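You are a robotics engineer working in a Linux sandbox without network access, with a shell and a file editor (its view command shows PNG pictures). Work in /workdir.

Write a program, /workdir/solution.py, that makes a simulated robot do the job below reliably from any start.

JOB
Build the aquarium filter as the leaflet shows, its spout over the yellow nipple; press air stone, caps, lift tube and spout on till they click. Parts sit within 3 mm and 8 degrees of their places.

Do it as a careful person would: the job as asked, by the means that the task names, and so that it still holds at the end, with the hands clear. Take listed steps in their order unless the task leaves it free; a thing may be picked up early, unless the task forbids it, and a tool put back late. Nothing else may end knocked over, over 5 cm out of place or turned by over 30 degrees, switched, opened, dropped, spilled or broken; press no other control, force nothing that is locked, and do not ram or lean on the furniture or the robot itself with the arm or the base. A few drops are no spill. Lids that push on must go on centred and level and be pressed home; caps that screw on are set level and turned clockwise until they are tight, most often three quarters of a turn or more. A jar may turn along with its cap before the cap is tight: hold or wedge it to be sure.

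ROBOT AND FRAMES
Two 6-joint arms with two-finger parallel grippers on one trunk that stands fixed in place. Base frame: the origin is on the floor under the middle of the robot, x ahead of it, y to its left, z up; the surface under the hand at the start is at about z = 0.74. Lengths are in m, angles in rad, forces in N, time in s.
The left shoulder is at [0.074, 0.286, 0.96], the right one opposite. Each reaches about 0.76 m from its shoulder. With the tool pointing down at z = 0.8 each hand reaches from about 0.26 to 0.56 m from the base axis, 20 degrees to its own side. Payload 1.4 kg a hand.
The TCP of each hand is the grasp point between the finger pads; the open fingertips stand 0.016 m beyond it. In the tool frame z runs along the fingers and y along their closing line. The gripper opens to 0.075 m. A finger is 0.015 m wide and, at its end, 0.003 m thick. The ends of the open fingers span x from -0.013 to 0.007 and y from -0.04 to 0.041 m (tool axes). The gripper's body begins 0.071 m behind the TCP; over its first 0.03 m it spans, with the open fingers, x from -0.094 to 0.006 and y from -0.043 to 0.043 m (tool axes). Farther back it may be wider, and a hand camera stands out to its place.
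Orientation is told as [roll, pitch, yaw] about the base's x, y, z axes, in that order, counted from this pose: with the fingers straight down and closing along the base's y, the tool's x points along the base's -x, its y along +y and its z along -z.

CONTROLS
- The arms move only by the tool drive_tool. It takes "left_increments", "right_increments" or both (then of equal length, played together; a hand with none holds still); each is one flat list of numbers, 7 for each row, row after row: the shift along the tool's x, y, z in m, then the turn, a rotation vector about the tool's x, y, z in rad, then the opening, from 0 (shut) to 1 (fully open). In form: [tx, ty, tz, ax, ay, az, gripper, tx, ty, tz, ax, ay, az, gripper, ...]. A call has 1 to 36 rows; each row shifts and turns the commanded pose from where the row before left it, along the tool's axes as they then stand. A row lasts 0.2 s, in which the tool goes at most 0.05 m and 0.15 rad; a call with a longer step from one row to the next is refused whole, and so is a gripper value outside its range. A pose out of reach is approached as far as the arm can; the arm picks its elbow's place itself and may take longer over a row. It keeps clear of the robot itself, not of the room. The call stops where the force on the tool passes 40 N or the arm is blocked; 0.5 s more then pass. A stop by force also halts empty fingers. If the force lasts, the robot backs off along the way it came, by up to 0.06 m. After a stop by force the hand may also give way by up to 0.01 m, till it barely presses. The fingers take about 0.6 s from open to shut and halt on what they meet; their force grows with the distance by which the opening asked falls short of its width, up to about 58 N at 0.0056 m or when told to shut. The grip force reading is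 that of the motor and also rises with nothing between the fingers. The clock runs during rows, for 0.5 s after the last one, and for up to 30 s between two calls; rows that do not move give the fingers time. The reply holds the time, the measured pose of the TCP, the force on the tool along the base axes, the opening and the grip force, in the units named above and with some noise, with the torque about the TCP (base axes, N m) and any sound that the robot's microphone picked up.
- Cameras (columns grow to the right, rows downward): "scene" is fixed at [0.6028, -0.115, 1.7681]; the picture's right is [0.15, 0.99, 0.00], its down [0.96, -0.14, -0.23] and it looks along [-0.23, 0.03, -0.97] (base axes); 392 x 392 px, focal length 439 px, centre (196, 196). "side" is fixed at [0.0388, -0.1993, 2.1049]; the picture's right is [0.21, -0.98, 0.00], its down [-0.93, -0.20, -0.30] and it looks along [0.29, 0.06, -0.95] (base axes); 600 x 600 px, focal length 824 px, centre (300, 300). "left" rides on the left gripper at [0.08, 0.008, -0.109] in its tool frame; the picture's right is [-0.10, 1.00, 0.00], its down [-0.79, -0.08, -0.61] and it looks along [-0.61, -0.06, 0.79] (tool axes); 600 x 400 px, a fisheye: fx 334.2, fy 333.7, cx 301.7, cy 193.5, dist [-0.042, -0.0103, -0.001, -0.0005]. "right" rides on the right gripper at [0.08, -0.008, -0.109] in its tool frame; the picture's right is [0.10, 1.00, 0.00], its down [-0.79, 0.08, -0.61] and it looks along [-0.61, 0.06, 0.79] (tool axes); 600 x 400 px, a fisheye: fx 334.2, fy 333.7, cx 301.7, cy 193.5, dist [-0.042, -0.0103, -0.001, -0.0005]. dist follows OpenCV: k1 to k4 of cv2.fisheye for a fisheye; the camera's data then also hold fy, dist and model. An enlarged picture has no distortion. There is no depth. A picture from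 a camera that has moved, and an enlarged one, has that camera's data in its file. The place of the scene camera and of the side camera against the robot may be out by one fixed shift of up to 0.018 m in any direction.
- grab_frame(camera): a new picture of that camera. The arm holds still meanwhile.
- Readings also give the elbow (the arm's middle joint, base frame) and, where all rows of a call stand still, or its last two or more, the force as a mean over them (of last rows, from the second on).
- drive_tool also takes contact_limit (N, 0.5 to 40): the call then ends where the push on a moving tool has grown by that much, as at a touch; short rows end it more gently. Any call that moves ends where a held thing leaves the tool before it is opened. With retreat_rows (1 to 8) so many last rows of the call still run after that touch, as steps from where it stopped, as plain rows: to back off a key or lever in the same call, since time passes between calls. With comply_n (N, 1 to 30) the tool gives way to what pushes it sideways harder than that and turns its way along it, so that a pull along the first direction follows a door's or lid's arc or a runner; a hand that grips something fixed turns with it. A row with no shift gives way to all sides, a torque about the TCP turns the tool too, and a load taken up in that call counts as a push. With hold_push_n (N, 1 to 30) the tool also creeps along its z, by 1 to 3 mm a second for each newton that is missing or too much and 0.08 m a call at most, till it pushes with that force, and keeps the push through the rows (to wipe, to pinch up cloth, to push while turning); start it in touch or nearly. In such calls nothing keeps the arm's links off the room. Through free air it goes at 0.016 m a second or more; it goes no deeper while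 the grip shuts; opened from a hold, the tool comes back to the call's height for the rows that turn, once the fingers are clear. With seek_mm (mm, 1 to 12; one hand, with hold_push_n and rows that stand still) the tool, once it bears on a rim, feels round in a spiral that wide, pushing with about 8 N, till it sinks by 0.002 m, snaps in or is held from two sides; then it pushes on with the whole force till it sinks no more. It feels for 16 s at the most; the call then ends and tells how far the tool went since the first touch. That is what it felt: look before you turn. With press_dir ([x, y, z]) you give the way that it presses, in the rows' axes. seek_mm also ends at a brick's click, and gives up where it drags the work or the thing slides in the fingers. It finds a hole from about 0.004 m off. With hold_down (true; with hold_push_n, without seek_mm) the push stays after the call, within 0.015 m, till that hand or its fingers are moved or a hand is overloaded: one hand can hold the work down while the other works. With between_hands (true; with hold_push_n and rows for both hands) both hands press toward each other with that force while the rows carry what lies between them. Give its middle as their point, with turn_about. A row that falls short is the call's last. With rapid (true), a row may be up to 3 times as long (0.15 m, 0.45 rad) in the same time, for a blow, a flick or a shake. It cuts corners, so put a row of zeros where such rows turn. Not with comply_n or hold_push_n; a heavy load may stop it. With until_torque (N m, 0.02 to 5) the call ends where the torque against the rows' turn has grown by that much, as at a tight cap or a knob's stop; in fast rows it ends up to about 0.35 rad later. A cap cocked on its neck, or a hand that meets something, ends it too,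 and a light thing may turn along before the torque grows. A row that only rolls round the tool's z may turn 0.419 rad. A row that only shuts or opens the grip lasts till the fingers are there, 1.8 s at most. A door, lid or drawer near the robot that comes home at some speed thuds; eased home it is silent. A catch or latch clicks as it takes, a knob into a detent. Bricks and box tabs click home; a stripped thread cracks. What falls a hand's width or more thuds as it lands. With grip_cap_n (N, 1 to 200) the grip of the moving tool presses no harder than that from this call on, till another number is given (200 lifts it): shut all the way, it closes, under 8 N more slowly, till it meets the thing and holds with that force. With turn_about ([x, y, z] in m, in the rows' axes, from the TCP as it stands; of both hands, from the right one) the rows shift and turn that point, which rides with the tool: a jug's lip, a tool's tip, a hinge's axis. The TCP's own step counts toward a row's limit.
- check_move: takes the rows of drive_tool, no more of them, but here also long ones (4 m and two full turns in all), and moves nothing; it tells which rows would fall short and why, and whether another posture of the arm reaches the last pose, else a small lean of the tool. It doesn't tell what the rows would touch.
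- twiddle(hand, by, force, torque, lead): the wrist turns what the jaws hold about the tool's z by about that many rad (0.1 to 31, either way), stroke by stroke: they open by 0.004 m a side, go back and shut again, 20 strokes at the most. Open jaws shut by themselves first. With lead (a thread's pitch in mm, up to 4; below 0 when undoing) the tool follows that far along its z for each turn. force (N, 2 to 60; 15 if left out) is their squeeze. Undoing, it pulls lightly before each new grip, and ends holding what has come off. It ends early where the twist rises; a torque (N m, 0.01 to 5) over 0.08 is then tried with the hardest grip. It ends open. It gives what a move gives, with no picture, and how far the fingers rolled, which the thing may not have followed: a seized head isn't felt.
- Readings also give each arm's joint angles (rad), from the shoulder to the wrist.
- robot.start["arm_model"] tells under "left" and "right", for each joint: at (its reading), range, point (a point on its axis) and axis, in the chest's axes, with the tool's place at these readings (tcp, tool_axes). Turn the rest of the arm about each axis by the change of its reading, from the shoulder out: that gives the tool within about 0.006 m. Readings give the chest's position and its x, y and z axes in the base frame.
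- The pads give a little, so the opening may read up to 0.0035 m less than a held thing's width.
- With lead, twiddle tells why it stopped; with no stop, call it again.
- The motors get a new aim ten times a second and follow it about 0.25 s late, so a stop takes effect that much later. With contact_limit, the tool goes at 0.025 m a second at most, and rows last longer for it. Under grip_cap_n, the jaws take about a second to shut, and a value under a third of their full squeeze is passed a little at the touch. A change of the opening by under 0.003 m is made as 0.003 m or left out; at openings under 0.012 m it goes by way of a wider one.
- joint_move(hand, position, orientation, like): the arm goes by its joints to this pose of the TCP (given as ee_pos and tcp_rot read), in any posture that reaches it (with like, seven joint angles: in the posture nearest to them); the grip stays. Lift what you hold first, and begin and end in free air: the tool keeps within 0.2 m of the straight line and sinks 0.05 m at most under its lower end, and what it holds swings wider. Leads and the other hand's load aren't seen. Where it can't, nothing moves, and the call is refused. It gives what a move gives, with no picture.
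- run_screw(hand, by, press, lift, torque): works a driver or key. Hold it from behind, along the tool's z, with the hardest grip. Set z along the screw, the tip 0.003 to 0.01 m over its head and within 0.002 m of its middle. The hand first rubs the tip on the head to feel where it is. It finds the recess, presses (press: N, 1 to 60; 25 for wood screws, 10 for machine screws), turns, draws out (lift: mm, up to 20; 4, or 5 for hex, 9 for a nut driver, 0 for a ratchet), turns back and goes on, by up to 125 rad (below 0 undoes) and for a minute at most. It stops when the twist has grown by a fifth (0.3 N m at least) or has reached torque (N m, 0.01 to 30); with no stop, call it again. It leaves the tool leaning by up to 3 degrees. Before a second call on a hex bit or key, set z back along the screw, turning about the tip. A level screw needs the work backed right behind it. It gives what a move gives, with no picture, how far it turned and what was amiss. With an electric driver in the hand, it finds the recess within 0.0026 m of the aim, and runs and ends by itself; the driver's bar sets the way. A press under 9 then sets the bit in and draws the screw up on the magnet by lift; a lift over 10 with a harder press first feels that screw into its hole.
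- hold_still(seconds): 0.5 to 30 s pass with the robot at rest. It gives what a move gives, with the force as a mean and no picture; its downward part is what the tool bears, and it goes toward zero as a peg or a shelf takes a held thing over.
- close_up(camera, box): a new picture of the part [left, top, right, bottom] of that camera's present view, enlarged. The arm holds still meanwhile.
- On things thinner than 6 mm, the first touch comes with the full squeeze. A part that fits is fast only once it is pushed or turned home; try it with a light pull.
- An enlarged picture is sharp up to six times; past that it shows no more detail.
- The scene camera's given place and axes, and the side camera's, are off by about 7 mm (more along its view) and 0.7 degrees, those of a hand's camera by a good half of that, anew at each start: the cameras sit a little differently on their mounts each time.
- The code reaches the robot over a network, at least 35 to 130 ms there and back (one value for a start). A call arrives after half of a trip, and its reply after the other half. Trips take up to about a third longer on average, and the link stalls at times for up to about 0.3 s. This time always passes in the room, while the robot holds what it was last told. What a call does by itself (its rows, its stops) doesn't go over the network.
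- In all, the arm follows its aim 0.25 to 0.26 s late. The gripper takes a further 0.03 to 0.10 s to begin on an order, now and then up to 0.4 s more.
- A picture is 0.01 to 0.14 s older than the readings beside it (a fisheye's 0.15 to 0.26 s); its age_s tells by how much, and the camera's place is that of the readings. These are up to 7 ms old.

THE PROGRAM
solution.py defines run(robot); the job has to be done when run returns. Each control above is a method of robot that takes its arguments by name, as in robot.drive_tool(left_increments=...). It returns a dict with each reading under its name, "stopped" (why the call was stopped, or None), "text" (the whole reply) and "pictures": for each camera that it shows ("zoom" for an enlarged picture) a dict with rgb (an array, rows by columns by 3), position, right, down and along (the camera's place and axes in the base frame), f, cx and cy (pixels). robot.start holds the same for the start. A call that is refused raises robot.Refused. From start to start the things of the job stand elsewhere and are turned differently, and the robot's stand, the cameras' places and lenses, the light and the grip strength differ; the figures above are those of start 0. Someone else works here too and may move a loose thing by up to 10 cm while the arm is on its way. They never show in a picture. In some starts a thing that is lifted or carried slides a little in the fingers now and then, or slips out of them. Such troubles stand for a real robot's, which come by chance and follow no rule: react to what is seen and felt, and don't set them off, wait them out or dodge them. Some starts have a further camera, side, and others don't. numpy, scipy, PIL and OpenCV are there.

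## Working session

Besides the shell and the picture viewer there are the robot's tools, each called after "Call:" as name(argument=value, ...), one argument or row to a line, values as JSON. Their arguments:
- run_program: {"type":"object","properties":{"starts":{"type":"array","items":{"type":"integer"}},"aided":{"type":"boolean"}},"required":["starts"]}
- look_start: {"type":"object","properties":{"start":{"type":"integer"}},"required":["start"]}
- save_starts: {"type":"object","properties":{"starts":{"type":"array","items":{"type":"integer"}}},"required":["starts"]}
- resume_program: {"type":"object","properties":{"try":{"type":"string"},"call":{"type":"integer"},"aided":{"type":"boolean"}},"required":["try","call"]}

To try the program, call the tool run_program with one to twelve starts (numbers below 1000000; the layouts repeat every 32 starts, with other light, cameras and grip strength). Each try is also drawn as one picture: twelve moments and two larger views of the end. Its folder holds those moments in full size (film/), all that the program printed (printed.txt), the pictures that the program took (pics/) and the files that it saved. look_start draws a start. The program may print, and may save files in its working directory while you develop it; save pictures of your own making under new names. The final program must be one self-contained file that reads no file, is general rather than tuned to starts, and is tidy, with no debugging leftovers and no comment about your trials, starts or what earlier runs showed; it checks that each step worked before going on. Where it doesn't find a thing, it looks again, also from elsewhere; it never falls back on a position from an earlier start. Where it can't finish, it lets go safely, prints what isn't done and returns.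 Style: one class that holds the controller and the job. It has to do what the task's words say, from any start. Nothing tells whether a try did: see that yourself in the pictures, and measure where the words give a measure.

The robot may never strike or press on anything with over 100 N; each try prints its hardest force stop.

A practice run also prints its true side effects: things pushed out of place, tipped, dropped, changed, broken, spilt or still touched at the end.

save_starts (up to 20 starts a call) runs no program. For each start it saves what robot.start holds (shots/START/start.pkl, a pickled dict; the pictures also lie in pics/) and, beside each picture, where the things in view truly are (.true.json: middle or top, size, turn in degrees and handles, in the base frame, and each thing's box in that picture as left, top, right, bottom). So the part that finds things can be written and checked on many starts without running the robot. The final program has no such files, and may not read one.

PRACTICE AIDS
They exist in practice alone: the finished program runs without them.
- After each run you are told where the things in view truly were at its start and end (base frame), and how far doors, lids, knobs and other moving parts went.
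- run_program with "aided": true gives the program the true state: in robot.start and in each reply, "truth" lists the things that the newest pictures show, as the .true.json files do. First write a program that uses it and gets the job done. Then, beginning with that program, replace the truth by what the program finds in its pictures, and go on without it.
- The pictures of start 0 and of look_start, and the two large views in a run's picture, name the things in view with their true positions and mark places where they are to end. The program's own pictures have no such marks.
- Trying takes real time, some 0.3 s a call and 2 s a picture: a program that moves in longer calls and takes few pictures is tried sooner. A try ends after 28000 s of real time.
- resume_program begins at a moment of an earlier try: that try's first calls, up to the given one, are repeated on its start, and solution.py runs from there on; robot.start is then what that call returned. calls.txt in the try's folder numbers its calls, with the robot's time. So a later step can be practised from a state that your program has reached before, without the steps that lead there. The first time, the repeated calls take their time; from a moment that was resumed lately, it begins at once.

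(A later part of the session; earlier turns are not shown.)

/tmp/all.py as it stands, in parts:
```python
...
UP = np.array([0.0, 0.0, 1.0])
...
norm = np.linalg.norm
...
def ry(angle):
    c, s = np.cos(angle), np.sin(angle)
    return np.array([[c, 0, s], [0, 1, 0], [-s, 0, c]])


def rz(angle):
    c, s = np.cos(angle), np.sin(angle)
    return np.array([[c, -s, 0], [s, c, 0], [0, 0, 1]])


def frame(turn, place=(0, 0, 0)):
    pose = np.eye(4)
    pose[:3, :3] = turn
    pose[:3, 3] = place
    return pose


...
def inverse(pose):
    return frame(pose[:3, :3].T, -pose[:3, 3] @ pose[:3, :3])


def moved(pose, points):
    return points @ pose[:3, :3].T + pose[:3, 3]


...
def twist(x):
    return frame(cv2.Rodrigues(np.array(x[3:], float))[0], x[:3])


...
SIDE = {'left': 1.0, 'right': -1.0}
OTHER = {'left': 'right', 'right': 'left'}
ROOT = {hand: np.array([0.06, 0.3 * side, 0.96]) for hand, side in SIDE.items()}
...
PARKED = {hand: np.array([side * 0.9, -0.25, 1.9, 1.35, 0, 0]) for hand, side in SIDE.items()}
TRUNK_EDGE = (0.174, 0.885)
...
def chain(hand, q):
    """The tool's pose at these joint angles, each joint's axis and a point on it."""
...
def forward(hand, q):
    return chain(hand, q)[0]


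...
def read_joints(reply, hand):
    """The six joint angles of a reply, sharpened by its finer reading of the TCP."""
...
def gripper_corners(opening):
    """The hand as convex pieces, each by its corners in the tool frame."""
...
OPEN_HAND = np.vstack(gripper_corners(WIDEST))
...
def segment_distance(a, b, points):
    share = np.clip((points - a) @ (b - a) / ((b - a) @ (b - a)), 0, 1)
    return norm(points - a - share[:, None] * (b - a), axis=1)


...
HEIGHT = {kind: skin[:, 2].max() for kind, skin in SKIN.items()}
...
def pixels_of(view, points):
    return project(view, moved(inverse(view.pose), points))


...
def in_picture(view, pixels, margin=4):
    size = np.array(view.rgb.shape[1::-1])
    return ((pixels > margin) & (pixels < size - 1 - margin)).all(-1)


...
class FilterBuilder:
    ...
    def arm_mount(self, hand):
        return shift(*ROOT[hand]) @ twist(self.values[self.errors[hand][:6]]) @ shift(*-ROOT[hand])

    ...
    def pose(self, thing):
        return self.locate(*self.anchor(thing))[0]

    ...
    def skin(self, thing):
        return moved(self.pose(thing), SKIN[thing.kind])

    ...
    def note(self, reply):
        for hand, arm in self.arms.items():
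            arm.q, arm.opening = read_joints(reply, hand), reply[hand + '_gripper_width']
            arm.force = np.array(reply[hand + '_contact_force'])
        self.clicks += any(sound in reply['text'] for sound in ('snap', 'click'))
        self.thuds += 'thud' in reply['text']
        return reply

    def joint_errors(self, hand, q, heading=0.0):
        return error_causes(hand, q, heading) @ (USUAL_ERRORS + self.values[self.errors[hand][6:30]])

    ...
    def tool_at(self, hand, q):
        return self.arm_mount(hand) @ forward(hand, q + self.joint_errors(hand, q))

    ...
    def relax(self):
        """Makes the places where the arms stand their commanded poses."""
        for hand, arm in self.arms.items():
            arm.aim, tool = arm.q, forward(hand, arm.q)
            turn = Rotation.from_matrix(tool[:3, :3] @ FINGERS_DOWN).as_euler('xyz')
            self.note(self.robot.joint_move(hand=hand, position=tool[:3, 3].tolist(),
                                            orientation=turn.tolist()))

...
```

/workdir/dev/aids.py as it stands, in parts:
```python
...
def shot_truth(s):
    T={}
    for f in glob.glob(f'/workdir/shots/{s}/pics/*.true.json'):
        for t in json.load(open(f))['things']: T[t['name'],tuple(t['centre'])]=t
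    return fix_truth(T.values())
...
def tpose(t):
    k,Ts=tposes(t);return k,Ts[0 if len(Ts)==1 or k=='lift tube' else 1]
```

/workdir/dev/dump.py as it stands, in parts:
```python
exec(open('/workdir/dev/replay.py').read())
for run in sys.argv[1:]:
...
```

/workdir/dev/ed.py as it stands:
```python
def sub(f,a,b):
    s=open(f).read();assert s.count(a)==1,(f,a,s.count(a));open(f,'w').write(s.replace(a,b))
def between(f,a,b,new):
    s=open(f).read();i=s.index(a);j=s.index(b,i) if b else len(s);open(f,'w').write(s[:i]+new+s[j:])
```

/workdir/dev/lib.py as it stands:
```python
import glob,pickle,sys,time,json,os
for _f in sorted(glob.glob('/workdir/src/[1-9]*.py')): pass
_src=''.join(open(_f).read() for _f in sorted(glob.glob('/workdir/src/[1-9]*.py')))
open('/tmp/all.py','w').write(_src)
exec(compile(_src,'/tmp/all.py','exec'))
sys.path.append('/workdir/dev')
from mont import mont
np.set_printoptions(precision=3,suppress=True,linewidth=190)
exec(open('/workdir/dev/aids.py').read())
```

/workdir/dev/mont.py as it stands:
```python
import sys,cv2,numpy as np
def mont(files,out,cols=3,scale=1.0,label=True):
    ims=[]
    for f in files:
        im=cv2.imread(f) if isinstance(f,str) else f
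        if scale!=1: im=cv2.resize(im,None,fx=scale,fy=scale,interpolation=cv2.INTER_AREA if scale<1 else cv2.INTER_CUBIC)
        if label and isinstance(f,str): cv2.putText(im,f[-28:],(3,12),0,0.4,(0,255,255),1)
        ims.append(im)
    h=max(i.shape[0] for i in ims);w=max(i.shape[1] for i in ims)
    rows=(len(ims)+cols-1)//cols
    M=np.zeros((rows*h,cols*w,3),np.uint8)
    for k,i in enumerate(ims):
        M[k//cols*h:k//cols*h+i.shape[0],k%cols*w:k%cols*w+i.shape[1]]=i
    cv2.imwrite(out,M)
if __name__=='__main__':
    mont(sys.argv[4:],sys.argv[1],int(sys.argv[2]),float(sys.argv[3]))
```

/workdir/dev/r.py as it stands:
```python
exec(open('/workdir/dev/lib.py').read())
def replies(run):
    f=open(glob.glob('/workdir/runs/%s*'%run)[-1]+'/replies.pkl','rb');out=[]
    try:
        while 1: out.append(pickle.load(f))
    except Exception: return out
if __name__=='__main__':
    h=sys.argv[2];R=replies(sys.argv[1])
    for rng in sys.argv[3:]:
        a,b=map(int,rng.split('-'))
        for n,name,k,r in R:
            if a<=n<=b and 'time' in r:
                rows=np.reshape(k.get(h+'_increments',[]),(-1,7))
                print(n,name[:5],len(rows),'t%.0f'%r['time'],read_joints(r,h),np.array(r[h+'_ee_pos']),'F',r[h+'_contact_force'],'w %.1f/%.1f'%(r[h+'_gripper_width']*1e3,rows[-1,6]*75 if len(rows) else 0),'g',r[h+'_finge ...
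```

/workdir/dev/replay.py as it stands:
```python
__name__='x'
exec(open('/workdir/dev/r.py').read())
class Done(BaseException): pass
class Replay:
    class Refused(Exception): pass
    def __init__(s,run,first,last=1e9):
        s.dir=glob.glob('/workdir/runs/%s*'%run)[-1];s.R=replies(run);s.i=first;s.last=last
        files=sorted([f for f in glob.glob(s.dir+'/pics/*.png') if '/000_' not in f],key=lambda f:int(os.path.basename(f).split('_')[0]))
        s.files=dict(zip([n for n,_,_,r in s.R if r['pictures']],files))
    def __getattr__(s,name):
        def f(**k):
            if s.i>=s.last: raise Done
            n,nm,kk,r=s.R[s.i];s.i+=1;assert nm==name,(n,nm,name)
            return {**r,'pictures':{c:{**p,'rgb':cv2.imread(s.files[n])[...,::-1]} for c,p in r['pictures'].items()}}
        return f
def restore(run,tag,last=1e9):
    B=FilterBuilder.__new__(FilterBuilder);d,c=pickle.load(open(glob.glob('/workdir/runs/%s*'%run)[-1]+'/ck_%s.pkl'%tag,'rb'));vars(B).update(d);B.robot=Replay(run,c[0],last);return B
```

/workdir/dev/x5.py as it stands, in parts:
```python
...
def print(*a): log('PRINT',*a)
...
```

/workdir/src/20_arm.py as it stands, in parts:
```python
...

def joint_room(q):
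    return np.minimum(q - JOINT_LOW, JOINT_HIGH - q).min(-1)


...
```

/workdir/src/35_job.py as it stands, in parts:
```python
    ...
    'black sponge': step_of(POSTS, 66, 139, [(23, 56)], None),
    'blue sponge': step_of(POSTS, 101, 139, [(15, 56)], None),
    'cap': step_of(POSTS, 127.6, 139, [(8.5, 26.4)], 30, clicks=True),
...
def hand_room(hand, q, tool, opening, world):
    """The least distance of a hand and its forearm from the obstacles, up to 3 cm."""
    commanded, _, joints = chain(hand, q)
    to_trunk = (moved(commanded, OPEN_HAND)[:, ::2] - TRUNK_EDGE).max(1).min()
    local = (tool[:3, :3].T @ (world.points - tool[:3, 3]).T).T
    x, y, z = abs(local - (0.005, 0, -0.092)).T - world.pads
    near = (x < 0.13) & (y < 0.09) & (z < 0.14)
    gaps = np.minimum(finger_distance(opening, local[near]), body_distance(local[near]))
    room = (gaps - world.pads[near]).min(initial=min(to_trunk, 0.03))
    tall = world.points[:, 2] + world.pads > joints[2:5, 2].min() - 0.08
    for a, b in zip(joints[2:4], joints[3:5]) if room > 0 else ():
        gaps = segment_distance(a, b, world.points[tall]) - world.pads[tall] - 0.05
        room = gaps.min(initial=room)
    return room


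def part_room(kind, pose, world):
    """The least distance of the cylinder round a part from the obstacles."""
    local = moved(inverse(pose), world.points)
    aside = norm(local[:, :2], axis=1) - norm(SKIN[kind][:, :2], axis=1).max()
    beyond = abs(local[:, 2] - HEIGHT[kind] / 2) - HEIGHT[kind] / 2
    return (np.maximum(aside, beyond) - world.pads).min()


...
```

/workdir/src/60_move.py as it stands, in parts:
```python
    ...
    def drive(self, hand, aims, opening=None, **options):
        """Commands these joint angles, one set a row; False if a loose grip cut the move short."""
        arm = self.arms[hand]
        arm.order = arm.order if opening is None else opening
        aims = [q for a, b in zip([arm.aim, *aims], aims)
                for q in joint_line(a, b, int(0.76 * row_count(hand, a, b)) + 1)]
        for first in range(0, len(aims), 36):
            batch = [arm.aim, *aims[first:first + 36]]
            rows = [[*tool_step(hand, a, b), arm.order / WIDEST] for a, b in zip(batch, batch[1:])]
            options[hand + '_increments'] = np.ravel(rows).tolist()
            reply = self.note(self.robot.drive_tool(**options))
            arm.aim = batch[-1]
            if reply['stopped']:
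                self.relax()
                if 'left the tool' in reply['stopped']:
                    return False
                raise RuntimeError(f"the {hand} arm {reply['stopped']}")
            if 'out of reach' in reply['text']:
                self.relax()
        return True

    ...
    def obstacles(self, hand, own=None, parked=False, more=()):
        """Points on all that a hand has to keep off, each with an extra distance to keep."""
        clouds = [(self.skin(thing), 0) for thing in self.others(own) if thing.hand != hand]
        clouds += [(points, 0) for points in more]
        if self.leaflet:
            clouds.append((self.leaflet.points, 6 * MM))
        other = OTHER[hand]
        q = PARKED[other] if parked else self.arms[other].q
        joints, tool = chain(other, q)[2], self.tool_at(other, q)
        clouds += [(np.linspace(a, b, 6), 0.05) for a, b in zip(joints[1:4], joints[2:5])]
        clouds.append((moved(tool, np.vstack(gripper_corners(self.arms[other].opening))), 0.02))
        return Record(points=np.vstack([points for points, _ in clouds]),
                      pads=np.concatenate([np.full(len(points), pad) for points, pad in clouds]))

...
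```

View /workdir/pics/v.jpg

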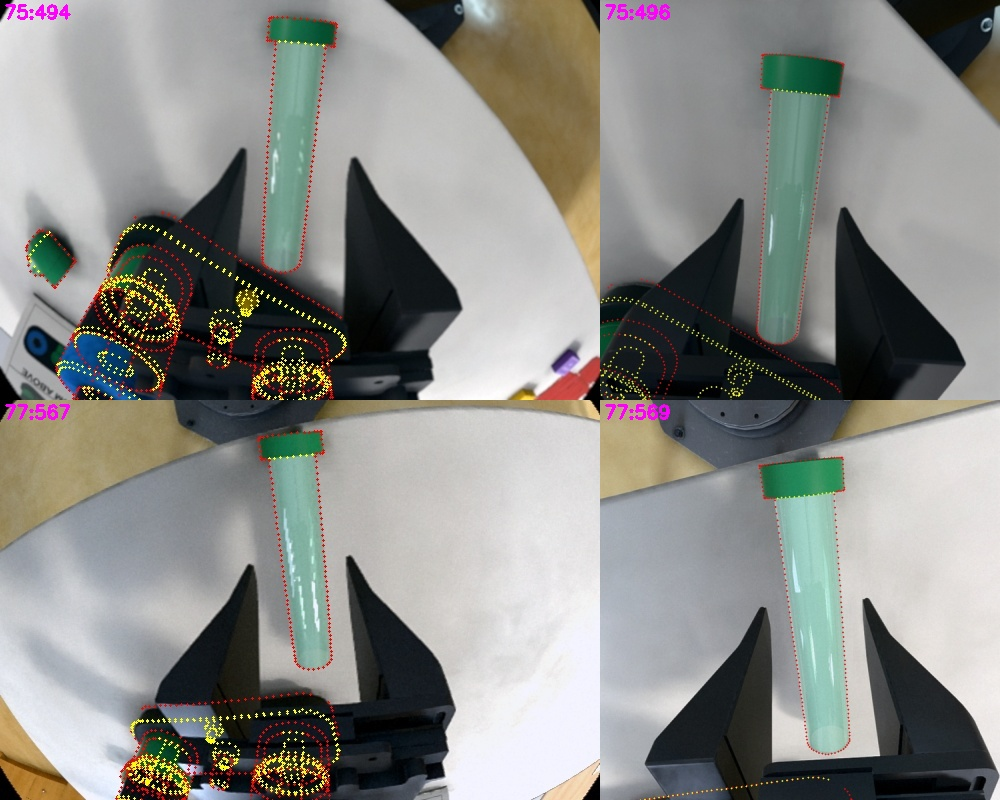

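```bash
cd /workdir; cat > /tmp/a.py <<'E'
exec(open('/workdir/dev/replay.py').read())
import re
np.set_printoptions(precision=0,suppress=True,linewidth=200)
for run in ('023_start75','023_start77'):
    B=restore(run,'lift0');prev=False
    pts=np.vstack([B.skin(t) for t in B.things if t.built and t.kind in('cap','blue sponge')]);pts=pts[pts[:,2]>0.865]
    print('base',B.pose(B.base)[:3,3]*1e3)
    for n,name,k,r in replies(run):
        if 'time' not in r: continue
        m=re.search(r'the (\w+) (\w+) leant.*',r['text'])
        if m and not prev:
            h=m[1];q=read_joints(r,h);qq=q+B.joint_errors(h,q);T,ax,J=chain(h,qq);M=B.arm_mount(h)
            L=M@frame(rz(qq[0])@ry(qq[1:4].sum()),J[4]);loc=moved(inverse(L),pts)
            print(run,n,h)
            for c in ((0,0,0),(-.04,0,0),(-.06,0,0),(-.08,0,0)):
                i=norm(loc-c,axis=1).argmin();print('   near',c,loc[i]*1e3,'d %.0f'%(norm(loc[i]-c)*1e3),'tool',moved(inverse(M@T),pts[i])*1e3)
        prev=bool(m)
E
python3 /tmp/a.py; cat src/55_look.py | sed -n 1,75p
```

```text
base [467.  -2. 741.]
023_start75 497 right
   near (0, 0, 0) [-80.   5.  29.] d 85 tool [-123.   14. -137.]
   near (-0.04, 0, 0) [-80.   5.  29.] d 50 tool [-123.   14. -137.]
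   near (-0.06, 0, 0) [-80.   5.  29.] d 35 tool [-123.   14. -137.]
   near (-0.08, 0, 0) [-86.   1.  27.] d 28 tool [-129.   11. -139.]
023_start75 548 left
   near (0, 0, 0) [-8. 57. 52.] d 77 tool [-111.   13. -130.]
   near (-0.04, 0, 0) [-79.  -4.  28.] d 48 tool [ -70.  -75. -138.]
   near (-0.06, 0, 0) [-79.  -4.  28.] d 34 tool [ -70.  -75. -138.]
   near (-0.08, 0, 0) [-83.   0.  28.] d 28 tool [ -76.  -77. -139.]
023_start75 623 right
   near (0, 0, 0) [-80.   5.  28.] d 85 tool [-123.   14. -138.]
   near (-0.04, 0, 0) [-80.   5.  28.] d 49 tool [-123.   14. -138.]
   near (-0.06, 0, 0) [-80.   5.  28.] d 35 tool [-123.   14. -138.]
   near (-0.08, 0, 0) [-86.   1.  27.] d 28 tool [-130.   10. -139.]
023_start75 669 right
   near (0, 0, 0) [-79.   7.  28.] d 84 tool [-121.   15. -138.]
   near (-0.04, 0, 0) [-79.   7.  28.] d 48 tool [-121.   15. -138.]
   near (-0.06, 0, 0) [-80.   1.  28.] d 34 tool [-123.    9. -138.]
   near (-0.08, 0, 0) [-88.   0.  27.] d 28 tool [-131.   10. -140.]
023_start75 718 left
   near (0, 0, 0) [-7. 58. 51.] d 78 tool [-111.   14. -130.]
   near (-0.04, 0, 0) [-79.  -3.  28.] d 48 tool [ -71.  -74. -138.]
   near (-0.06, 0, 0) [-79.  -3.  28.] d 34 tool [ -71.  -74. -138.]
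   near (-0.08, 0, 0) [-83.   2.  28.] d 28 tool [ -77.  -77. -140.]
base [475. -13. 741.]
023_start77 570 left
   near (0, 0, 0) [-77.  13.  30.] d 83 tool [-121.  -16. -138.]
   near (-0.04, 0, 0) [-78.   7.  29.] d 49 tool [-120.  -22. -138.]
   near (-0.06, 0, 0) [-78.   7.  29.] d 35 tool [-120.  -22. -138.]
   near (-0.08, 0, 0) [-89.   2.  27.] d 29 tool [-127.  -31. -139.]
023_start77 614 left
   near (0, 0, 0) [-86.  15.  29.] d 92 tool [-130.  -18. -139.]
   near (-0.04, 0, 0) [-87.   9.  28.] d 56 tool [-129.  -25. -139.]
   near (-0.06, 0, 0) [-87.   9.  28.] d 40 tool [-129.  -25. -139.]
   near (-0.08, 0, 0) [-92.   5.  27.] d 30 tool [-131.  -30. -140.]
    # ------------------------------------------------------------ looking

    def picture(self, camera, points=None):
        """A new view; it is enlarged round the points, if any are given. None if it misses them."""
        if camera in SIDE:
            self.arms[camera].slack = None
        if points is None:
            return self.prepared(camera, self.robot.grab_frame(camera=camera)['pictures'][camera])
        whole = self.cameras[camera]
        pose = self.locate(whole.link, self.stance(camera) if camera in SIDE else None)[0]
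        pixels = project(whole, moved(inverse(pose), points))
        pixels = pixels[in_picture(whole, pixels, 0)]
        if len(pixels) < 0.3 * len(points):
            return None
        size = np.array(whole.rgb.shape[1::-1])
        span = int(max(1.1 * np.ptp(pixels, axis=0).max() + 16, size[0] / 6))
        if span > 0.9 * size[1]:
            return self.picture(camera)
        corner = np.clip((pixels.min(0) + pixels.max(0) - span) / 2, 0, size - span).astype(int)
        reply = self.robot.close_up(camera=camera, box=np.append(corner, corner + span).tolist())
        return self.prepared(camera, reply['pictures']['zoom'])

    def mosaic(self, camera):
        """A fixed camera's view of the table, pieced together from enlarged pictures."""
        whole = self.picture(camera)
        pixels = pixels_of(whole, GROUND[::8, ::8].reshape(-1, 3))
        pixels = pixels[in_picture(whole, pixels, 0)]
        zoom = np.clip(1350 * norm(whole.pose[:3, 3] - GROUND.mean((0, 1))) / whole.focal[0], 1, 4)
        size = np.array(whole.rgb.shape[1::-1])
        span = int(size.min() / zoom)
        low = np.minimum(pixels.min(0), size - span).astype(int)
        high = np.maximum(pixels.max(0).astype(int), low + span)
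        focal, centre = whole.focal[0] * zoom, (whole.centre + 0.5 - low) * zoom - 0.5
        rgb = np.zeros((*((high - low) * zoom).astype(int)[::-1], 3), np.float32)
        steps = [np.linspace(a, b - span, int(np.ceil((b - a - 6) / (span - 6)))).astype(int)
                 for a, b in zip(low, high)]
        for corner in itertools.product(*steps):
            box = np.append(corner, np.add(corner, span)).tolist()
            tile = make_view(self.robot.close_up(camera=camera, box=box)['pictures']['zoom'])
            scale = focal / tile.focal
            cv2.warpAffine(tile.rgb, np.column_stack([np.diag(scale), centre - scale * tile.centre]),
                           rgb.shape[1::-1], rgb, cv2.INTER_LINEAR, cv2.BORDER_TRANSPARENT)
        right, down, along, position = tile.pose[:3].T
        return self.prepared(camera, dict(rgb=rgb, right=right, down=down, along=along, f=focal,
                                          position=position, cx=centre[0] + 0.5, cy=centre[1] + 0.5))

    def prepared(self, camera, picture):
        """A picture as a view: tied into the estimate, and with the table's colour as white."""
        view = make_view(picture)
        view.stance = self.stance(camera) if camera in SIDE else None
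        first = self.cameras.setdefault(camera, view)
        if first is view:
            view.white = table_colour(view)
            view.mount = view.pose
            if camera in SIDE:
                view.mount = inverse(forward(camera, self.arms[camera].q)) @ view.pose
        view.link = Record(pose=first.mount, index=self.errors[camera][-6:])
        self.aim_view(view)
        view.screens = [planes @ view.pose for hand in SIDE
                        for planes in self.arm_hulls(hand, hand == camera)]
        view.rgb /= first.white
        view.traits = colour_traits(view.rgb)
        return view

    def aim_view(self, view):
        view.pose = self.locate(view.link, view.stance)[0]

    def arm_hulls(self, hand, own):
        """The convex bodies by which an arm hides things from its own camera or from another."""
        arm, tool = self.arms[hand], self.tool(hand)
        pieces = [moved(tool, corners) for corners in gripper_corners(arm.opening)]
        if own:
            return [hull_planes(corners) - (0, 0, 0, 1.5 * MM) for corners in pieces[:7]]
        joints = chain(hand, arm.q)[2]
        cube = np.array(list(itertools.product((-0.06, 0.06), repeat=3)))
```

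```bash
cd /workdir; sed -n 75,165p src/55_look.py; cat > /tmp/a.py <<'E'
exec(open('/workdir/dev/replay.py').read())
run='023_start75';B=restore(run,'spout0');Rp=B.robot
out=[];last=None
for n,name,k,r in Rp.R:
    if 'left_ee_pos' in r: last=r
    if name=='grab_frame' and k['camera'] in SIDE:
        cam=k['camera'];h=OTHER[cam];q=read_joints(last,h)
        if abs(q-PARKED[h]).max()<.3: continue
        B.note(last);view=Record(**vars(B.cameras[cam]));view.pose=B.tool_at(cam,B.arms[cam].q)@view.mount@twist(B.values[B.errors[cam][-6:]])
        qq=q+B.joint_errors(h,q);T,ax,J=chain(h,qq);M=B.arm_mount(h)
        L=M@frame(rz(qq[0])@ry(qq[1:4].sum()),J[4])
        a=np.linspace(0,6.28,24)
        rings=[moved(L,np.c_[np.full(24,x),.029*np.cos(a),.029*np.sin(a)]) for x in (-.04,-.1)]
        px=pixels_of(view,np.vstack(rings))
        if in_picture(view,px,5).all(): 
            im=cv2.imread(Rp.files[n]);im=np.uint8(255*(im/255.)**.6);im=cv2.resize(im,None,fx=2,fy=2)
            for p in px: cv2.circle(im,tuple(map(int,p*2)),2,(0,0,255),-1)
            for c in gripper_corners(B.arms[h].opening)[6:]:
                p=pixels_of(view,moved(M@T,c))*2;cv2.polylines(im,[cv2.convexHull(np.int32(p))],True,(0,255,0),1)
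            c=np.clip(px.mean(0)*2-(250,200),0,(700,300)).astype(int);out.append(im[c[1]:c[1]+500,c[0]:c[0]+500]);print(n,norm(L[:3,3]-view.pose[:3,3]))
out=(out+out+out+out+out+out)[:6] if len(out)<6 else out[-6:]
cv2.imwrite('/workdir/pics/v.jpg',np.vstack([np.hstack(out[:3]),np.hstack(out[3:])]))
E
python3 /tmp/a.py
```

```text
        cube = np.array(list(itertools.product((-0.06, 0.06), repeat=3)))
        pieces += [np.vstack([a + cube, b + cube]) for a, b in zip(joints[1:4], joints[2:5])]
        return [hull_planes(corners) - (0, 0, 0, 2 * MM) for corners in pieces]

    def in_sight(self, view, points, own=None):
        """Which points the view shows, past the robot, the leaflet and the other things."""
        local, eye = moved(inverse(view.pose), points), view.pose[:3, 3]
        seen = in_picture(view, project(view, local)) & (local[:, 2] > 0.45 * norm(local, axis=1))
        if not seen.any():
            return seen
        for planes in view.screens:
            seen &= ~hull_hides(planes, local, np.zeros(3))
        if self.leaflet:
            seen &= ~hull_hides(self.leaflet.planes, points, eye)
        for thing in self.others(own):
            seen[seen] = ~shape_hides(SHAPES[thing.kind], self.pose(thing), points[seen], eye)
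        return seen

    def visible_edges(self, view, thing, pose):
        """A thing's edges that are in sight, and what share of its outline they make."""
        edges = edges_of(view, thing.kind, pose)
        if thing.hand and not STEPS[thing.kind].squeeze:
            edges['at'] = squashed(edges['at'], thing.way, self.arms[thing.hand].opening)
        seen = self.in_sight(view, moved(pose, edges['at'] + 0.3 * MM * edges['out']), thing)
        shown = seen[edges['outline']]
        return edges[seen], shown.mean() if shown.sum() >= 10 else 0.0

    def all_edges(self, view, things):
        edges = np.zeros(0, EDGE_POINT)
        for thing in things:
            pose = self.pose(thing)
            edges = np.append(edges, moved_edges(pose, self.visible_edges(view, thing, pose)[0]))
        return edges

    def fit(self, view, thing, pose, covariance):
        """Fits a thing to the view near a pose; None if too little of it is in sight."""
        edges, share = self.visible_edges(view, thing, pose)
        if share < 0.3 and edges['outline'].sum() < 70:
            return None
        covariance = 4 * covariance + np.diag([0.5 * MM] * 3 + [0.004] * 3) ** 2
        across = (view.pose[:3, :2].T @ pose[:3, :3]
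                  @ np.hstack([np.eye(3), -skew(edges['at'].mean(0))]))
        doubt = min(np.sqrt(np.trace(across @ covariance @ across.T)), 0.016)
        if doubt > 3.5 * MM:
            step = max(1.2 * MM, doubt / 8)
            poses = nudged(pose, view.pose[:3, :2].T, [round(doubt / step)] * 2, step)
            scores = outline_scores(view, poses, edges, step)
            offset = (poses[scores.argmax()] - pose)[:3, 3] @ view.pose[:3, :2]
            pose = pose @ twist(covariance @ across.T
                                @ np.linalg.solve(across @ covariance @ across.T, offset))
        leash = tether(np.eye(4), [5 * MM] * 3 + [0.06] * 3, edges['at'].mean(0))
        leash[5, 5] += 1e8 * (thing.kind not in ('base', 'spout'))
        fit = fit_edges(view, pose, edges, np.linalg.inv(covariance) + leash, min(doubt, 1.5 * MM))
        fit.share = share
        return fit

    def observe(self, view, things):
        """Measures the things in a view and updates the estimate; the view keeps the fits."""
        self.sightings = [old for old in self.sightings if old.camera[0] is not view.link]
        view.fits, fresh = {}, []
        for thing in things:
            fit = self.fit(view, thing, self.pose(thing), self.uncertainty(view, thing))
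            if fit:
                view.fits[id(thing)] = fit
                fresh.append(Record(camera=(view.link, view.stance), part=self.anchor(thing), fit=fit))
        self.sightings += [sighting for sighting in fresh if sighting.fit.match > GOOD_MATCH]
        self.solve()
        self.aim_view(view)
        for sighting in fresh:
            sighting.fit.strain = norm(self.misfit(sighting)[0]) ** 2

    def register(self, view):
        """Ties in a view whose camera may still be some degrees and centimetres off."""
        if not self.things:
            self.discover([view])
        guess, turn, edges = view.pose, np.eye(4), self.all_edges(view, self.things)
        if edges['outline'].sum() < 30:
            return
        for reach, step, gap in ((0.16, 0.02, 6 * MM), (0.02, 0.007, 3 * MM)):
            pans = np.arange(-reach, reach + step / 2, step)
            turns = np.array([twist([0, 0, *pan]) for pan in itertools.product(
                (-step, 0, step), pans, pans, np.arange(-2, 3) * 2 * step)])
            scores = outline_scores(view, guess @ turns @ inverse(guess), edges, gap, 160)
            edges = moved_edges(guess @ turns[scores.argmax()] @ inverse(guess), edges)
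            turn = turns[scores.argmax()] @ turn
        view.pose = guess @ inverse(turn)
        self.observe(view, self.things)
        self.observe(view, self.things)

78 0.2801193380766973
```

View /workdir/pics/v.jpg

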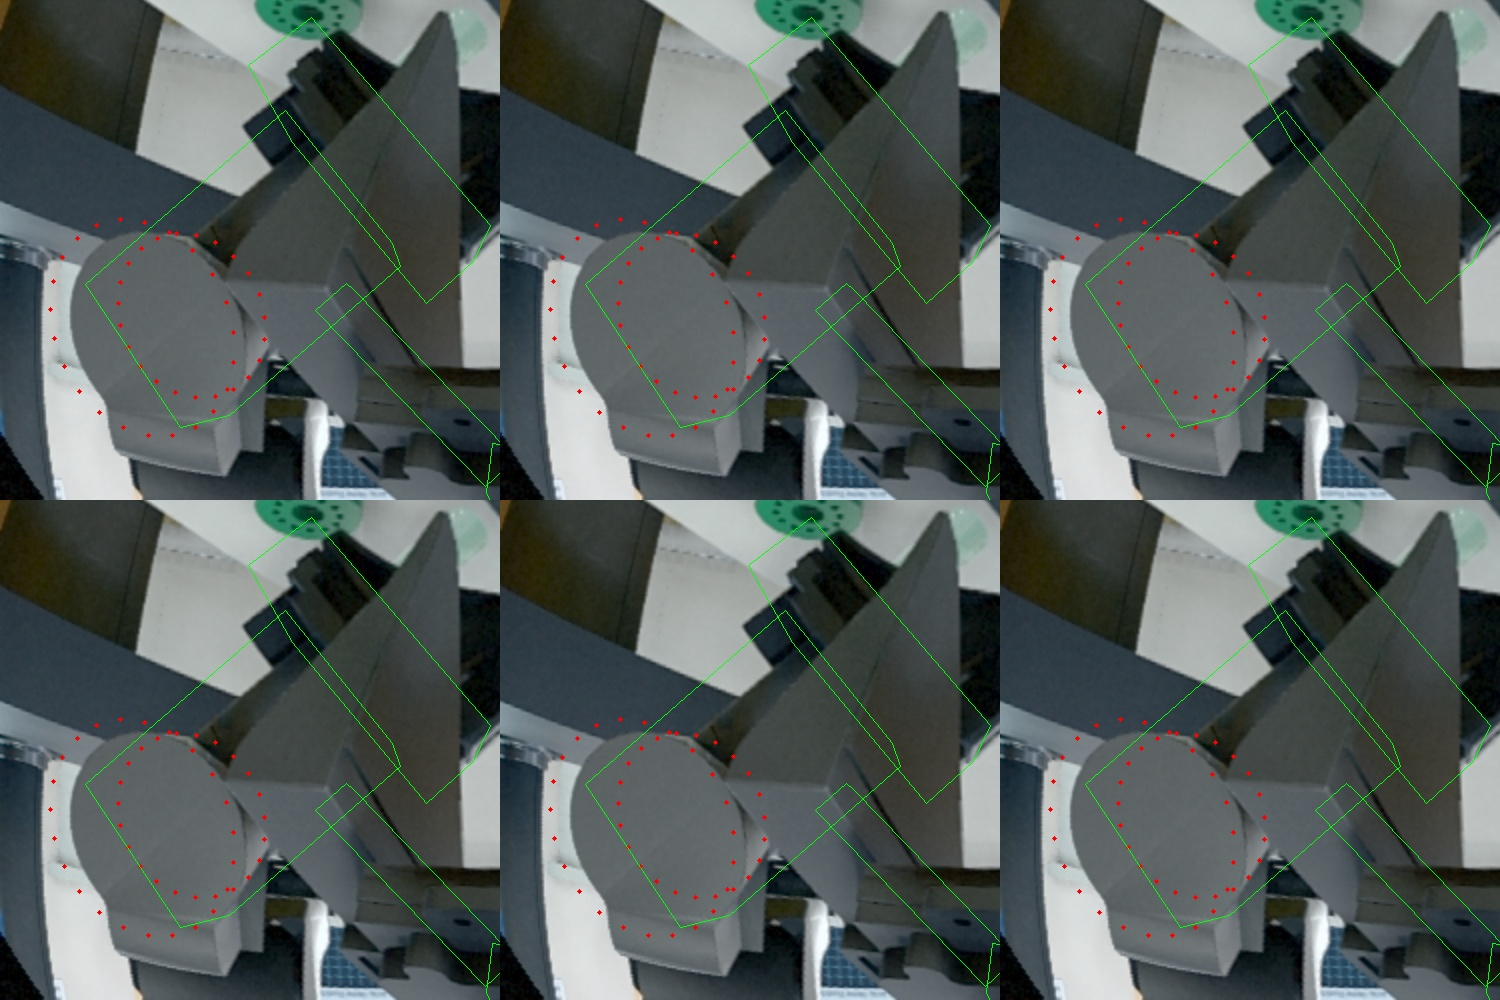

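```bash
cd /workdir; cat > /tmp/e.py <<'E'
exec(open('/workdir/dev/ed.py').read())
sub('20_arm','''def joint_room(q):''','''def bones(hand, q):
    """The arm as rods with a radius: upper arm, forearm, wrist and the motor that juts from it."""
    _, axes, joints = chain(hand, q)
    ends = [*joints[1:5], joints[4] - 0.065 * axes[4]]
    return list(zip(ends, ends[1:], (0.05, 0.05, 0.05, 0.04)))


def joint_room(q):''')
sub('35_job','''    commanded, _, joints = chain(hand, q)
    to_trunk = (moved(commanded, OPEN_HAND)[:, ::2] - TRUNK_EDGE).max(1).min()
''','''    commanded = forward(hand, q)
    to_trunk = (moved(commanded, OPEN_HAND)[:, ::2] - TRUNK_EDGE).max(1).min()
''')
between('35_job','''    tall = world.points''','''def part_room''','''    for *ends, radius in bones(hand, q)[1:] if room > 0 else ():
        a, b = moved(tool @ inverse(commanded), np.array(ends))
        tall = world.points[:, 2] + world.pads > min(a[2], b[2]) - 0.08
        gaps = segment_distance(a, b, world.points[tall]) - world.pads[tall] - radius
        room = gaps.min(initial=room)
    return room


''')
sub('60_move','''        joints, tool = chain(other, q)[2], self.tool_at(other, q)
        clouds += [(np.linspace(a, b, 6), 0.05) for a, b in zip(joints[1:4], joints[2:5])]
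        clouds.append((moved(tool, np.vstack(gripper_corners(self.arms[other].opening))), 0.02))
''','''        corners = np.vstack(gripper_corners(self.arms[other].opening))
        clouds += [(np.linspace(a, b, 6), radius) for a, b, radius in bones(other, q)]
        clouds.append((moved(self.tool_at(other, q), corners), 0.02))
''')
sub('55_look','''        joints = chain(hand, arm.q)[2]
        cube = np.array(list(itertools.product((-0.06, 0.06), repeat=3)))
        pieces += [np.vstack([a + cube, b + cube]) for a, b in zip(joints[1:4], joints[2:5])]
''','''        cube = np.array(list(itertools.product((-1.2, 1.2), repeat=3)))
        pieces += [np.vstack([a + radius * cube, b + radius * cube])
                   for a, b, radius in bones(hand, arm.q)]
''')
sub('60_move','''            if 'out of reach' in reply['text']:
                self.relax()
''','''            if 'leant on' in reply['text']:
                raise RuntimeError(f'the {hand} arm touched something')
            if 'out of reach' in reply['text']:
                self.relax()
''')
E
cat dev/ed.py; python3 /tmp/e.py; sed -n '/^def hand_room/,/^def part_room/p' src/35_job.py; cat dev/t_plan.py; cat src/30_parts.py | sed -n 1,90p
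```

```text
def sub(f,a,b):
    s=open(f).read();assert s.count(a)==1,(f,a,s.count(a));open(f,'w').write(s.replace(a,b))
def between(f,a,b,new):
    s=open(f).read();i=s.index(a);j=s.index(b,i) if b else len(s);open(f,'w').write(s[:i]+new+s[j:])
def hand_room(hand, q, tool, opening, world):
    """The least distance of a hand and its forearm from the obstacles, up to 3 cm."""
    commanded, _, joints = chain(hand, q)
    to_trunk = (moved(commanded, OPEN_HAND)[:, ::2] - TRUNK_EDGE).max(1).min()
    local = (tool[:3, :3].T @ (world.points - tool[:3, 3]).T).T
    x, y, z = abs(local - (0.005, 0, -0.092)).T - world.pads
    near = (x < 0.13) & (y < 0.09) & (z < 0.14)
    gaps = np.minimum(finger_distance(opening, local[near]), body_distance(local[near]))
    room = (gaps - world.pads[near]).min(initial=min(to_trunk, 0.03))
    tall = world.points[:, 2] + world.pads > joints[2:5, 2].min() - 0.08
    for a, b in zip(joints[2:4], joints[3:5]) if room > 0 else ():
        gaps = segment_distance(a, b, world.points[tall]) - world.pads[tall] - 0.05
        room = gaps.min(initial=room)
    return room


def part_room(kind, pose, world):
exec(open('/workdir/dev/lib.py').read())
for s in map(int,sys.argv[1:]):
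    B=FilterBuilder(Record(start=pickle.load(open(f'/workdir/shots/{s}/start.pkl','rb'))))
    for h in SIDE: B.arms[h].q=PARKED[h]
    for t in shot_truth(s):
        k,T=tpose(t)
        if k=='air stone': T[2,3]=.747
        th=B.add_thing(k,T)
    out=[];t0=time.time()
    fmt=lambda m:' %.1f%s(%d,%d>%d)'%(m.cost,m.take.hand[0],*np.degrees([np.arccos(-m.take.tool[2,2]),np.arcsin(abs(m.take.tool[2,1])),np.arccos(-m.leave.tool[2,2])]).round())
    for th in B.others(B.base):
        c=B.taking_cost(th,True)
        if c>4 and c>B.taking_cost(th)+1.5:
            m=B.plan(th,STEPS[th.kind].sides[0],True);out.append('EARLY %s %.1f'%(th.kind,c)+(fmt(m) if m.cost<np.inf else 'FAIL'))
            if m.cost<np.inf: B.lay(th,m.goal.pose)
    for k,step in STEPS.items():
        for side in step.sides:
            L=[t for t in B.things if t.kind==k and not t.built]
            if not L: out.append(k+' unseen');continue
            th=max(L,key=lambda t:B.pose(t)[1,3]*side);o=''
            for i in range(4):
                m=B.plan(th,side)
                if m.cost==np.inf: o+=' FAIL%s'%B.pose(th)[:2,2:].T.round(2).tolist();break
                o+=fmt(m)
                if m.goal.seated: break
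                B.lay(th,m.goal.pose)
            B.expect(th,B.seat(k,side),[MM]*6,built=True);B.placed[k,side]=th
            if step.clicks:
                m2=B.best_move([B.site(k,B.seat(k,side),B.worlds(th),True,.3)]);w=m2.take
                o+=' P%.0f/%d'%(press_limit(w.hand,B.joints_for(w.hand,w.tool),B.seat(k,side)[:3,3]),np.degrees(np.arccos(-w.tool[2,2])))
            if len(step.sides)==1 or m.cost>2.8 or i: out.append(k[:4]+o)
    print(s,'%.0fs'%(time.time()-t0),' | '.join(out),flush=True)
# ---------------------------------------------------------------- the parts

GREEN, BLUE, BLACK, YELLOW, CREAM, SKY, WHITE, CLEAR, GREY = range(9)
POST_SPACING, POST_TOP, PLATE_TOP = 60 * MM, 139 * MM, 21.3 * MM


def lathe(colour, profile, pose=np.eye(4), core=(0, 0)):
    """A turned body from its (radius, height) profile in mm; a core spreads it into a slab."""
    return Record(colour=colour, profile=np.array(profile) * MM, pose=pose,
                  core=np.array(core) * MM)


def bead(colour, radius, height):
    return lathe(colour, [(10.6, 0), (radius - 2, 0), (radius, 2), (radius, height - 2),
                          (radius - 2, height), (10.6, height), (8.6, height - 2), (8.6, 2)])


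def post(side):
    return lathe(GREY, [(0, 21.3), (8, 21.3), (8, 134.3), (5.2, 139), (0, 139)],
                 shift(0, side * POST_SPACING, 0))


# Each part stands as it is built in, with its origin at its foot; nipple and nozzle point to -x.
# Its last body is the one by whose colour it is sought.
SHAPES = {
    'base': [lathe(BLACK, [(0, 0), (24, 0), (25, 1), (25, 20.3), (24, 21.3), (0, 21.3)],
                   core=(15, 70)),
             post(1), post(-1),
             lathe(BLACK, [(0, 21.3), (10.5, 21.3), (10.5, 31.9), (9.1, 33.3), (2.1, 33.3),
                           (2.1, 42.4), (0, 42.4)]),
             lathe(YELLOW, [(0, 21.3), (7, 21.3), (7, 25.3), (3, 25.3), (3, 36), (1.8, 37.2),
                            (0, 37.2)], shift(-30 * MM, 0, 0))],
    'air stone': [lathe(WHITE, [(3.3, 0), (7, 0), (7, 10.5), (2.3, 10.5), (2.3, 1)]),
                  lathe(SKY, [(0, 10.5), (7.1, 10.5), (7.1, 26.7), (5.3, 28.5), (0, 28.5)])],
    'cup': [lathe(GREEN, [(8.6, 0), (28, 0), (28, 35.5), (26, 35.5), (24.5, 34), (24.5, 4),
                          (8.6, 4)])],
    'ring': [bead(CREAM, 23, 25)],
    'lid': [lathe(GREEN, [(8.6, 0), (24, 0), (24, 6), (28, 6), (28, 13.5), (8.6, 13.5)])],
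    'black sponge': [bead(BLACK, 28, 35)],
    'blue sponge': [bead(BLUE, 28, 25)],
    'cap': [lathe(BLACK, [(8.3, 0), (13.2, 0), (13.2, 11.2), (11, 16.7), (0, 16.7), (0, 13),
                          (8.3, 13)])],
    'lift tube': [lathe(GREEN, [(12.3, 0), (16.8, 0), (16.8, 11.8), (10.8, 11.8), (10.8, 1.5)]),
                  lathe(CLEAR, [(11.5, 11.8), (12.5, 11.8), (12.5, 145), (11.5, 145)])],
    'spout': [lathe(GREEN, [(8, 10), (10.4, 10), (10.4, 35.8), (8, 35.8)],
                    frame(ry(-np.pi / 2), (0, 0, 26 * MM))),
              lathe(GREEN, [(14.4, 0), (16.2, 0), (16.2, 34.2), (10.8, 42), (0, 42), (0, 14),
                            (12.9, 14), (12.9, 1.5)])],
}


def middle_of(body):
    return moved(body.pose, (body.profile[:, 1].min() + body.profile[:, 1].max()) / 2 * UP)


def round_about(body, radius, step):
    """Directions round a lathe body, about a step apart, and the centre that each starts from."""
    count = int(min(max(2 * np.pi * radius / step, 8), 120))
    angles = (np.arange(count) + 0.5) * 2 * np.pi / count
    ways = np.column_stack([np.cos(angles), np.sin(angles)])
    centres = np.sign(ways) * body.core
    if body.core.any():
        for way in np.array([(1, 0), (-1, 0), (0, 1), (0, -1)]):
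            along = way[::-1] * body.core
            spread = np.linspace(-1, 1, int(min(max(2 * norm(along) / step, 2), 60)))[:, None]
            ways = np.vstack([ways, way + 0 * spread])
            centres = np.vstack([centres, way * body.core + spread * along])
    return ways, centres


def surface(shape, step):
    """Points all over a shape."""
    points = []
    for body in shape:
        for a, b in zip(body.profile, np.roll(body.profile, -1, 0)):
            for radius, z in np.linspace(a, b, int(norm(b - a) / step) + 1, endpoint=False):
                ways, centres = round_about(body, radius, step)
                ring = np.column_stack([centres + radius * ways, np.full(len(ways), z)])
                points.append(moved(body.pose, ring))
    return np.vstack(points)


def lathe_hides(body, points, eye):
    """Which of the points a lathe body hides from the eye, all in the body's frame."""
    ray = eye - points
    if body.core.any():
        high = np.append(body.core + 0.85 * body.profile[:, 0].max(), body.profile[:, 1].max() - MM)
        a, b = (high * (-1, -1, 0) - points) / ray, (high - points) / ray
        return np.maximum(np.minimum(a, b).max(1), 0) < np.maximum(a, b).min(1)
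    radius, z = body.profile.TTraceback (most recent call last):
  File "/tmp/e.py", line 2, in <module>
    sub('20_arm','''def joint_room(q):''','''def bones(hand, q):
    ~~~^^^^^^^^^^^^^^^^^^^^^^^^^^^^^^^^^^^^^^^^^^^^^^^^^^^^^^^^^
        """The arm as rods with a radius: upper arm, forearm, wrist and the motor that juts from it."""
        ^^^^^^^^^^^^^^^^^^^^^^^^^^^^^^^^^^^^^^^^^^^^^^^^^^^^^^^^^^^^^^^^^^^^^^^^^^^^^^^^^^^^^^^^^^^^^^^
    ...<4 lines>...
    
    
    def joint_room(q):''')
    ^^^^^^^^^^^^^^^^^^^^^^
  File "<string>", line 2, in sub
FileNotFoundError: [Errno 2] No such file or directory: '20_arm'
```

Call:
look_start(
  start=14,
)

```text
time: 0.0
left_ee_pos: [0.3001, 0.3937, 0.9704]
left_tcp_rot: [0.009, 0.012, 0.003]
left_contact_force: [0.3, 0.2, -0.5]
left_ft_torque: [0.02, -0.01, 0.01]
left_gripper_width: 0.0749
left_finger_force: 0.1
left_joint angles: [-0.312, 0.112, 0.0, 1.747, 1.29, 1.583, -0.309]
left_elbow: [0.107, 0.315, 1.2221]
right_ee_pos: [0.2067, -0.5175, 0.9703]
right_tcp_rot: [-0.009, -0.003, -0.002]
right_contact_force: [0.3, -0.2, -0.6]
right_ft_torque: [0.0, 0.01, 0.0]
right_gripper_width: 0.0749
right_finger_force: 0.1
right_joint angles: [-0.85, 0.058, 0.0, 1.805, 1.271, 1.574, -0.848]
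right_elbow: [0.0831, -0.3271, 1.2239]
chest position: [-0.0002, -0.0, 0.9599]
chest axes: [[1.0, 0.0, 0.0], [0.0, 1.0, 0.0], [0.0, 0.0, 1.0]]
pictures: runs/024_start14/pics/000_scene.png, runs/024_start14/pics/000_right.png, runs/024_start14/pics/000_left.png, runs/024_start14/pics/000_side.png
```

Call:
look_start(
  start=15,
)

```text
time: 0.0
left_ee_pos: [0.3434, 0.1951, 0.9707]
left_tcp_rot: [0.007, -0.002, -0.002]
left_contact_force: [-0.5, -0.2, -0.2]
left_ft_torque: [0.01, 0.01, 0.0]
left_gripper_width: 0.075
left_finger_force: 0.1
left_joint angles: [0.314, 0.276, 0.0, 1.546, 1.319, 1.578, 0.312]
left_elbow: [0.1471, 0.2719, 1.214]
right_ee_pos: [0.2794, -0.4369, 0.9685]
right_tcp_rot: [-0.012, 0.005, -0.002]
right_contact_force: [-0.6, -0.2, -0.1]
right_ft_torque: [-0.02, 0.02, 0.01]
right_gripper_width: 0.075
right_finger_force: 0.0
right_joint angles: [-0.473, 0.093, 0.0, 1.775, 1.272, 1.583, -0.469]
right_elbow: [0.1001, -0.3202, 1.2233]
chest position: [-0.0, 0.0001, 0.9599]
chest axes: [[1.0, 0.0, 0.0], [0.0, 1.0, 0.0], [0.0, 0.0, 1.0]]
pictures: runs/025_start15/pics/000_scene.png, runs/025_start15/pics/000_right.png, runs/025_start15/pics/000_left.png, runs/025_start15/pics/000_side.png
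```

```bash
cd /workdir; cat > dev/ed.py <<'E'
def _p(f): return f if '/' in f else '/workdir/src/%s.py'%f
def sub(f,a,b):
    f=_p(f);s=open(f).read();assert s.count(a)==1,(f,a,s.count(a));open(f,'w').write(s.replace(a,b))
def between(f,a,b,new):
    f=_p(f);s=open(f).read();i=s.index(a);j=s.index(b,i) if b else len(s);open(f,'w').write(s[:i]+new+s[j:])
E
python3 /tmp/e.py; python3 -c "
import cv2,numpy as np
cv2.imwrite('/workdir/pics/v.jpg',np.hstack([cv2.imread('/workdir/runs/%s/pics/000_side.png'%r) for r in ('024_start14','025_start15')]))"
cat > /tmp/a.py <<'E'
exec(open('/workdir/dev/lib.py').read())
for s in range(32):
    o=[]
    for t in shot_truth(s):
        k,T=tpose(t);c=moved(T,HEIGHT[k]/2*UP);d=min(norm((c-ROOT[h])[:2]) for h in SIDE)
        if d>.62: o.append('%s %.3f %s'%(k,d,T[2,2].round(1)))
    print(s,o)
E
python3 /tmp/a.py | grep -v '\[\]'; ls shots
```

```text
1 ['ring 0.649 1.0']
3 ['cup 0.652 1.0']
4 ['cap 0.696 1.0']
6 ['lid 0.703 1.0']
7 ['ring 0.651 1.0', 'blue sponge 0.638 1.0']
8 ['black sponge 0.622 1.0']
13 ['black sponge 0.685 1.0']
14 ['ring 0.643 1.0', 'cap 0.726 1.0']
15 ['blue sponge 0.646 1.0', 'air stone 0.675 0.0']
16 ['black sponge 0.623 1.0']
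17 ['black sponge 0.630 1.0']
18 ['cup 0.668 1.0']
20 ['cap 0.635 1.0', 'lift tube 0.687 -0.0']
26 ['black sponge 0.629 1.0', 'cap 0.674 1.0', 'cap 0.697 1.0']
27 ['ring 0.623 1.0', 'blue sponge 0.701 1.0', 'spout 0.623 1.0']
30 ['spout 0.627 0.0']
0
1
10
11
12
13
14
15
16
17
18
19
2
20
21
22
23
24
25
26
27
28
29
3
30
31
4
5
6
7
8
9
```

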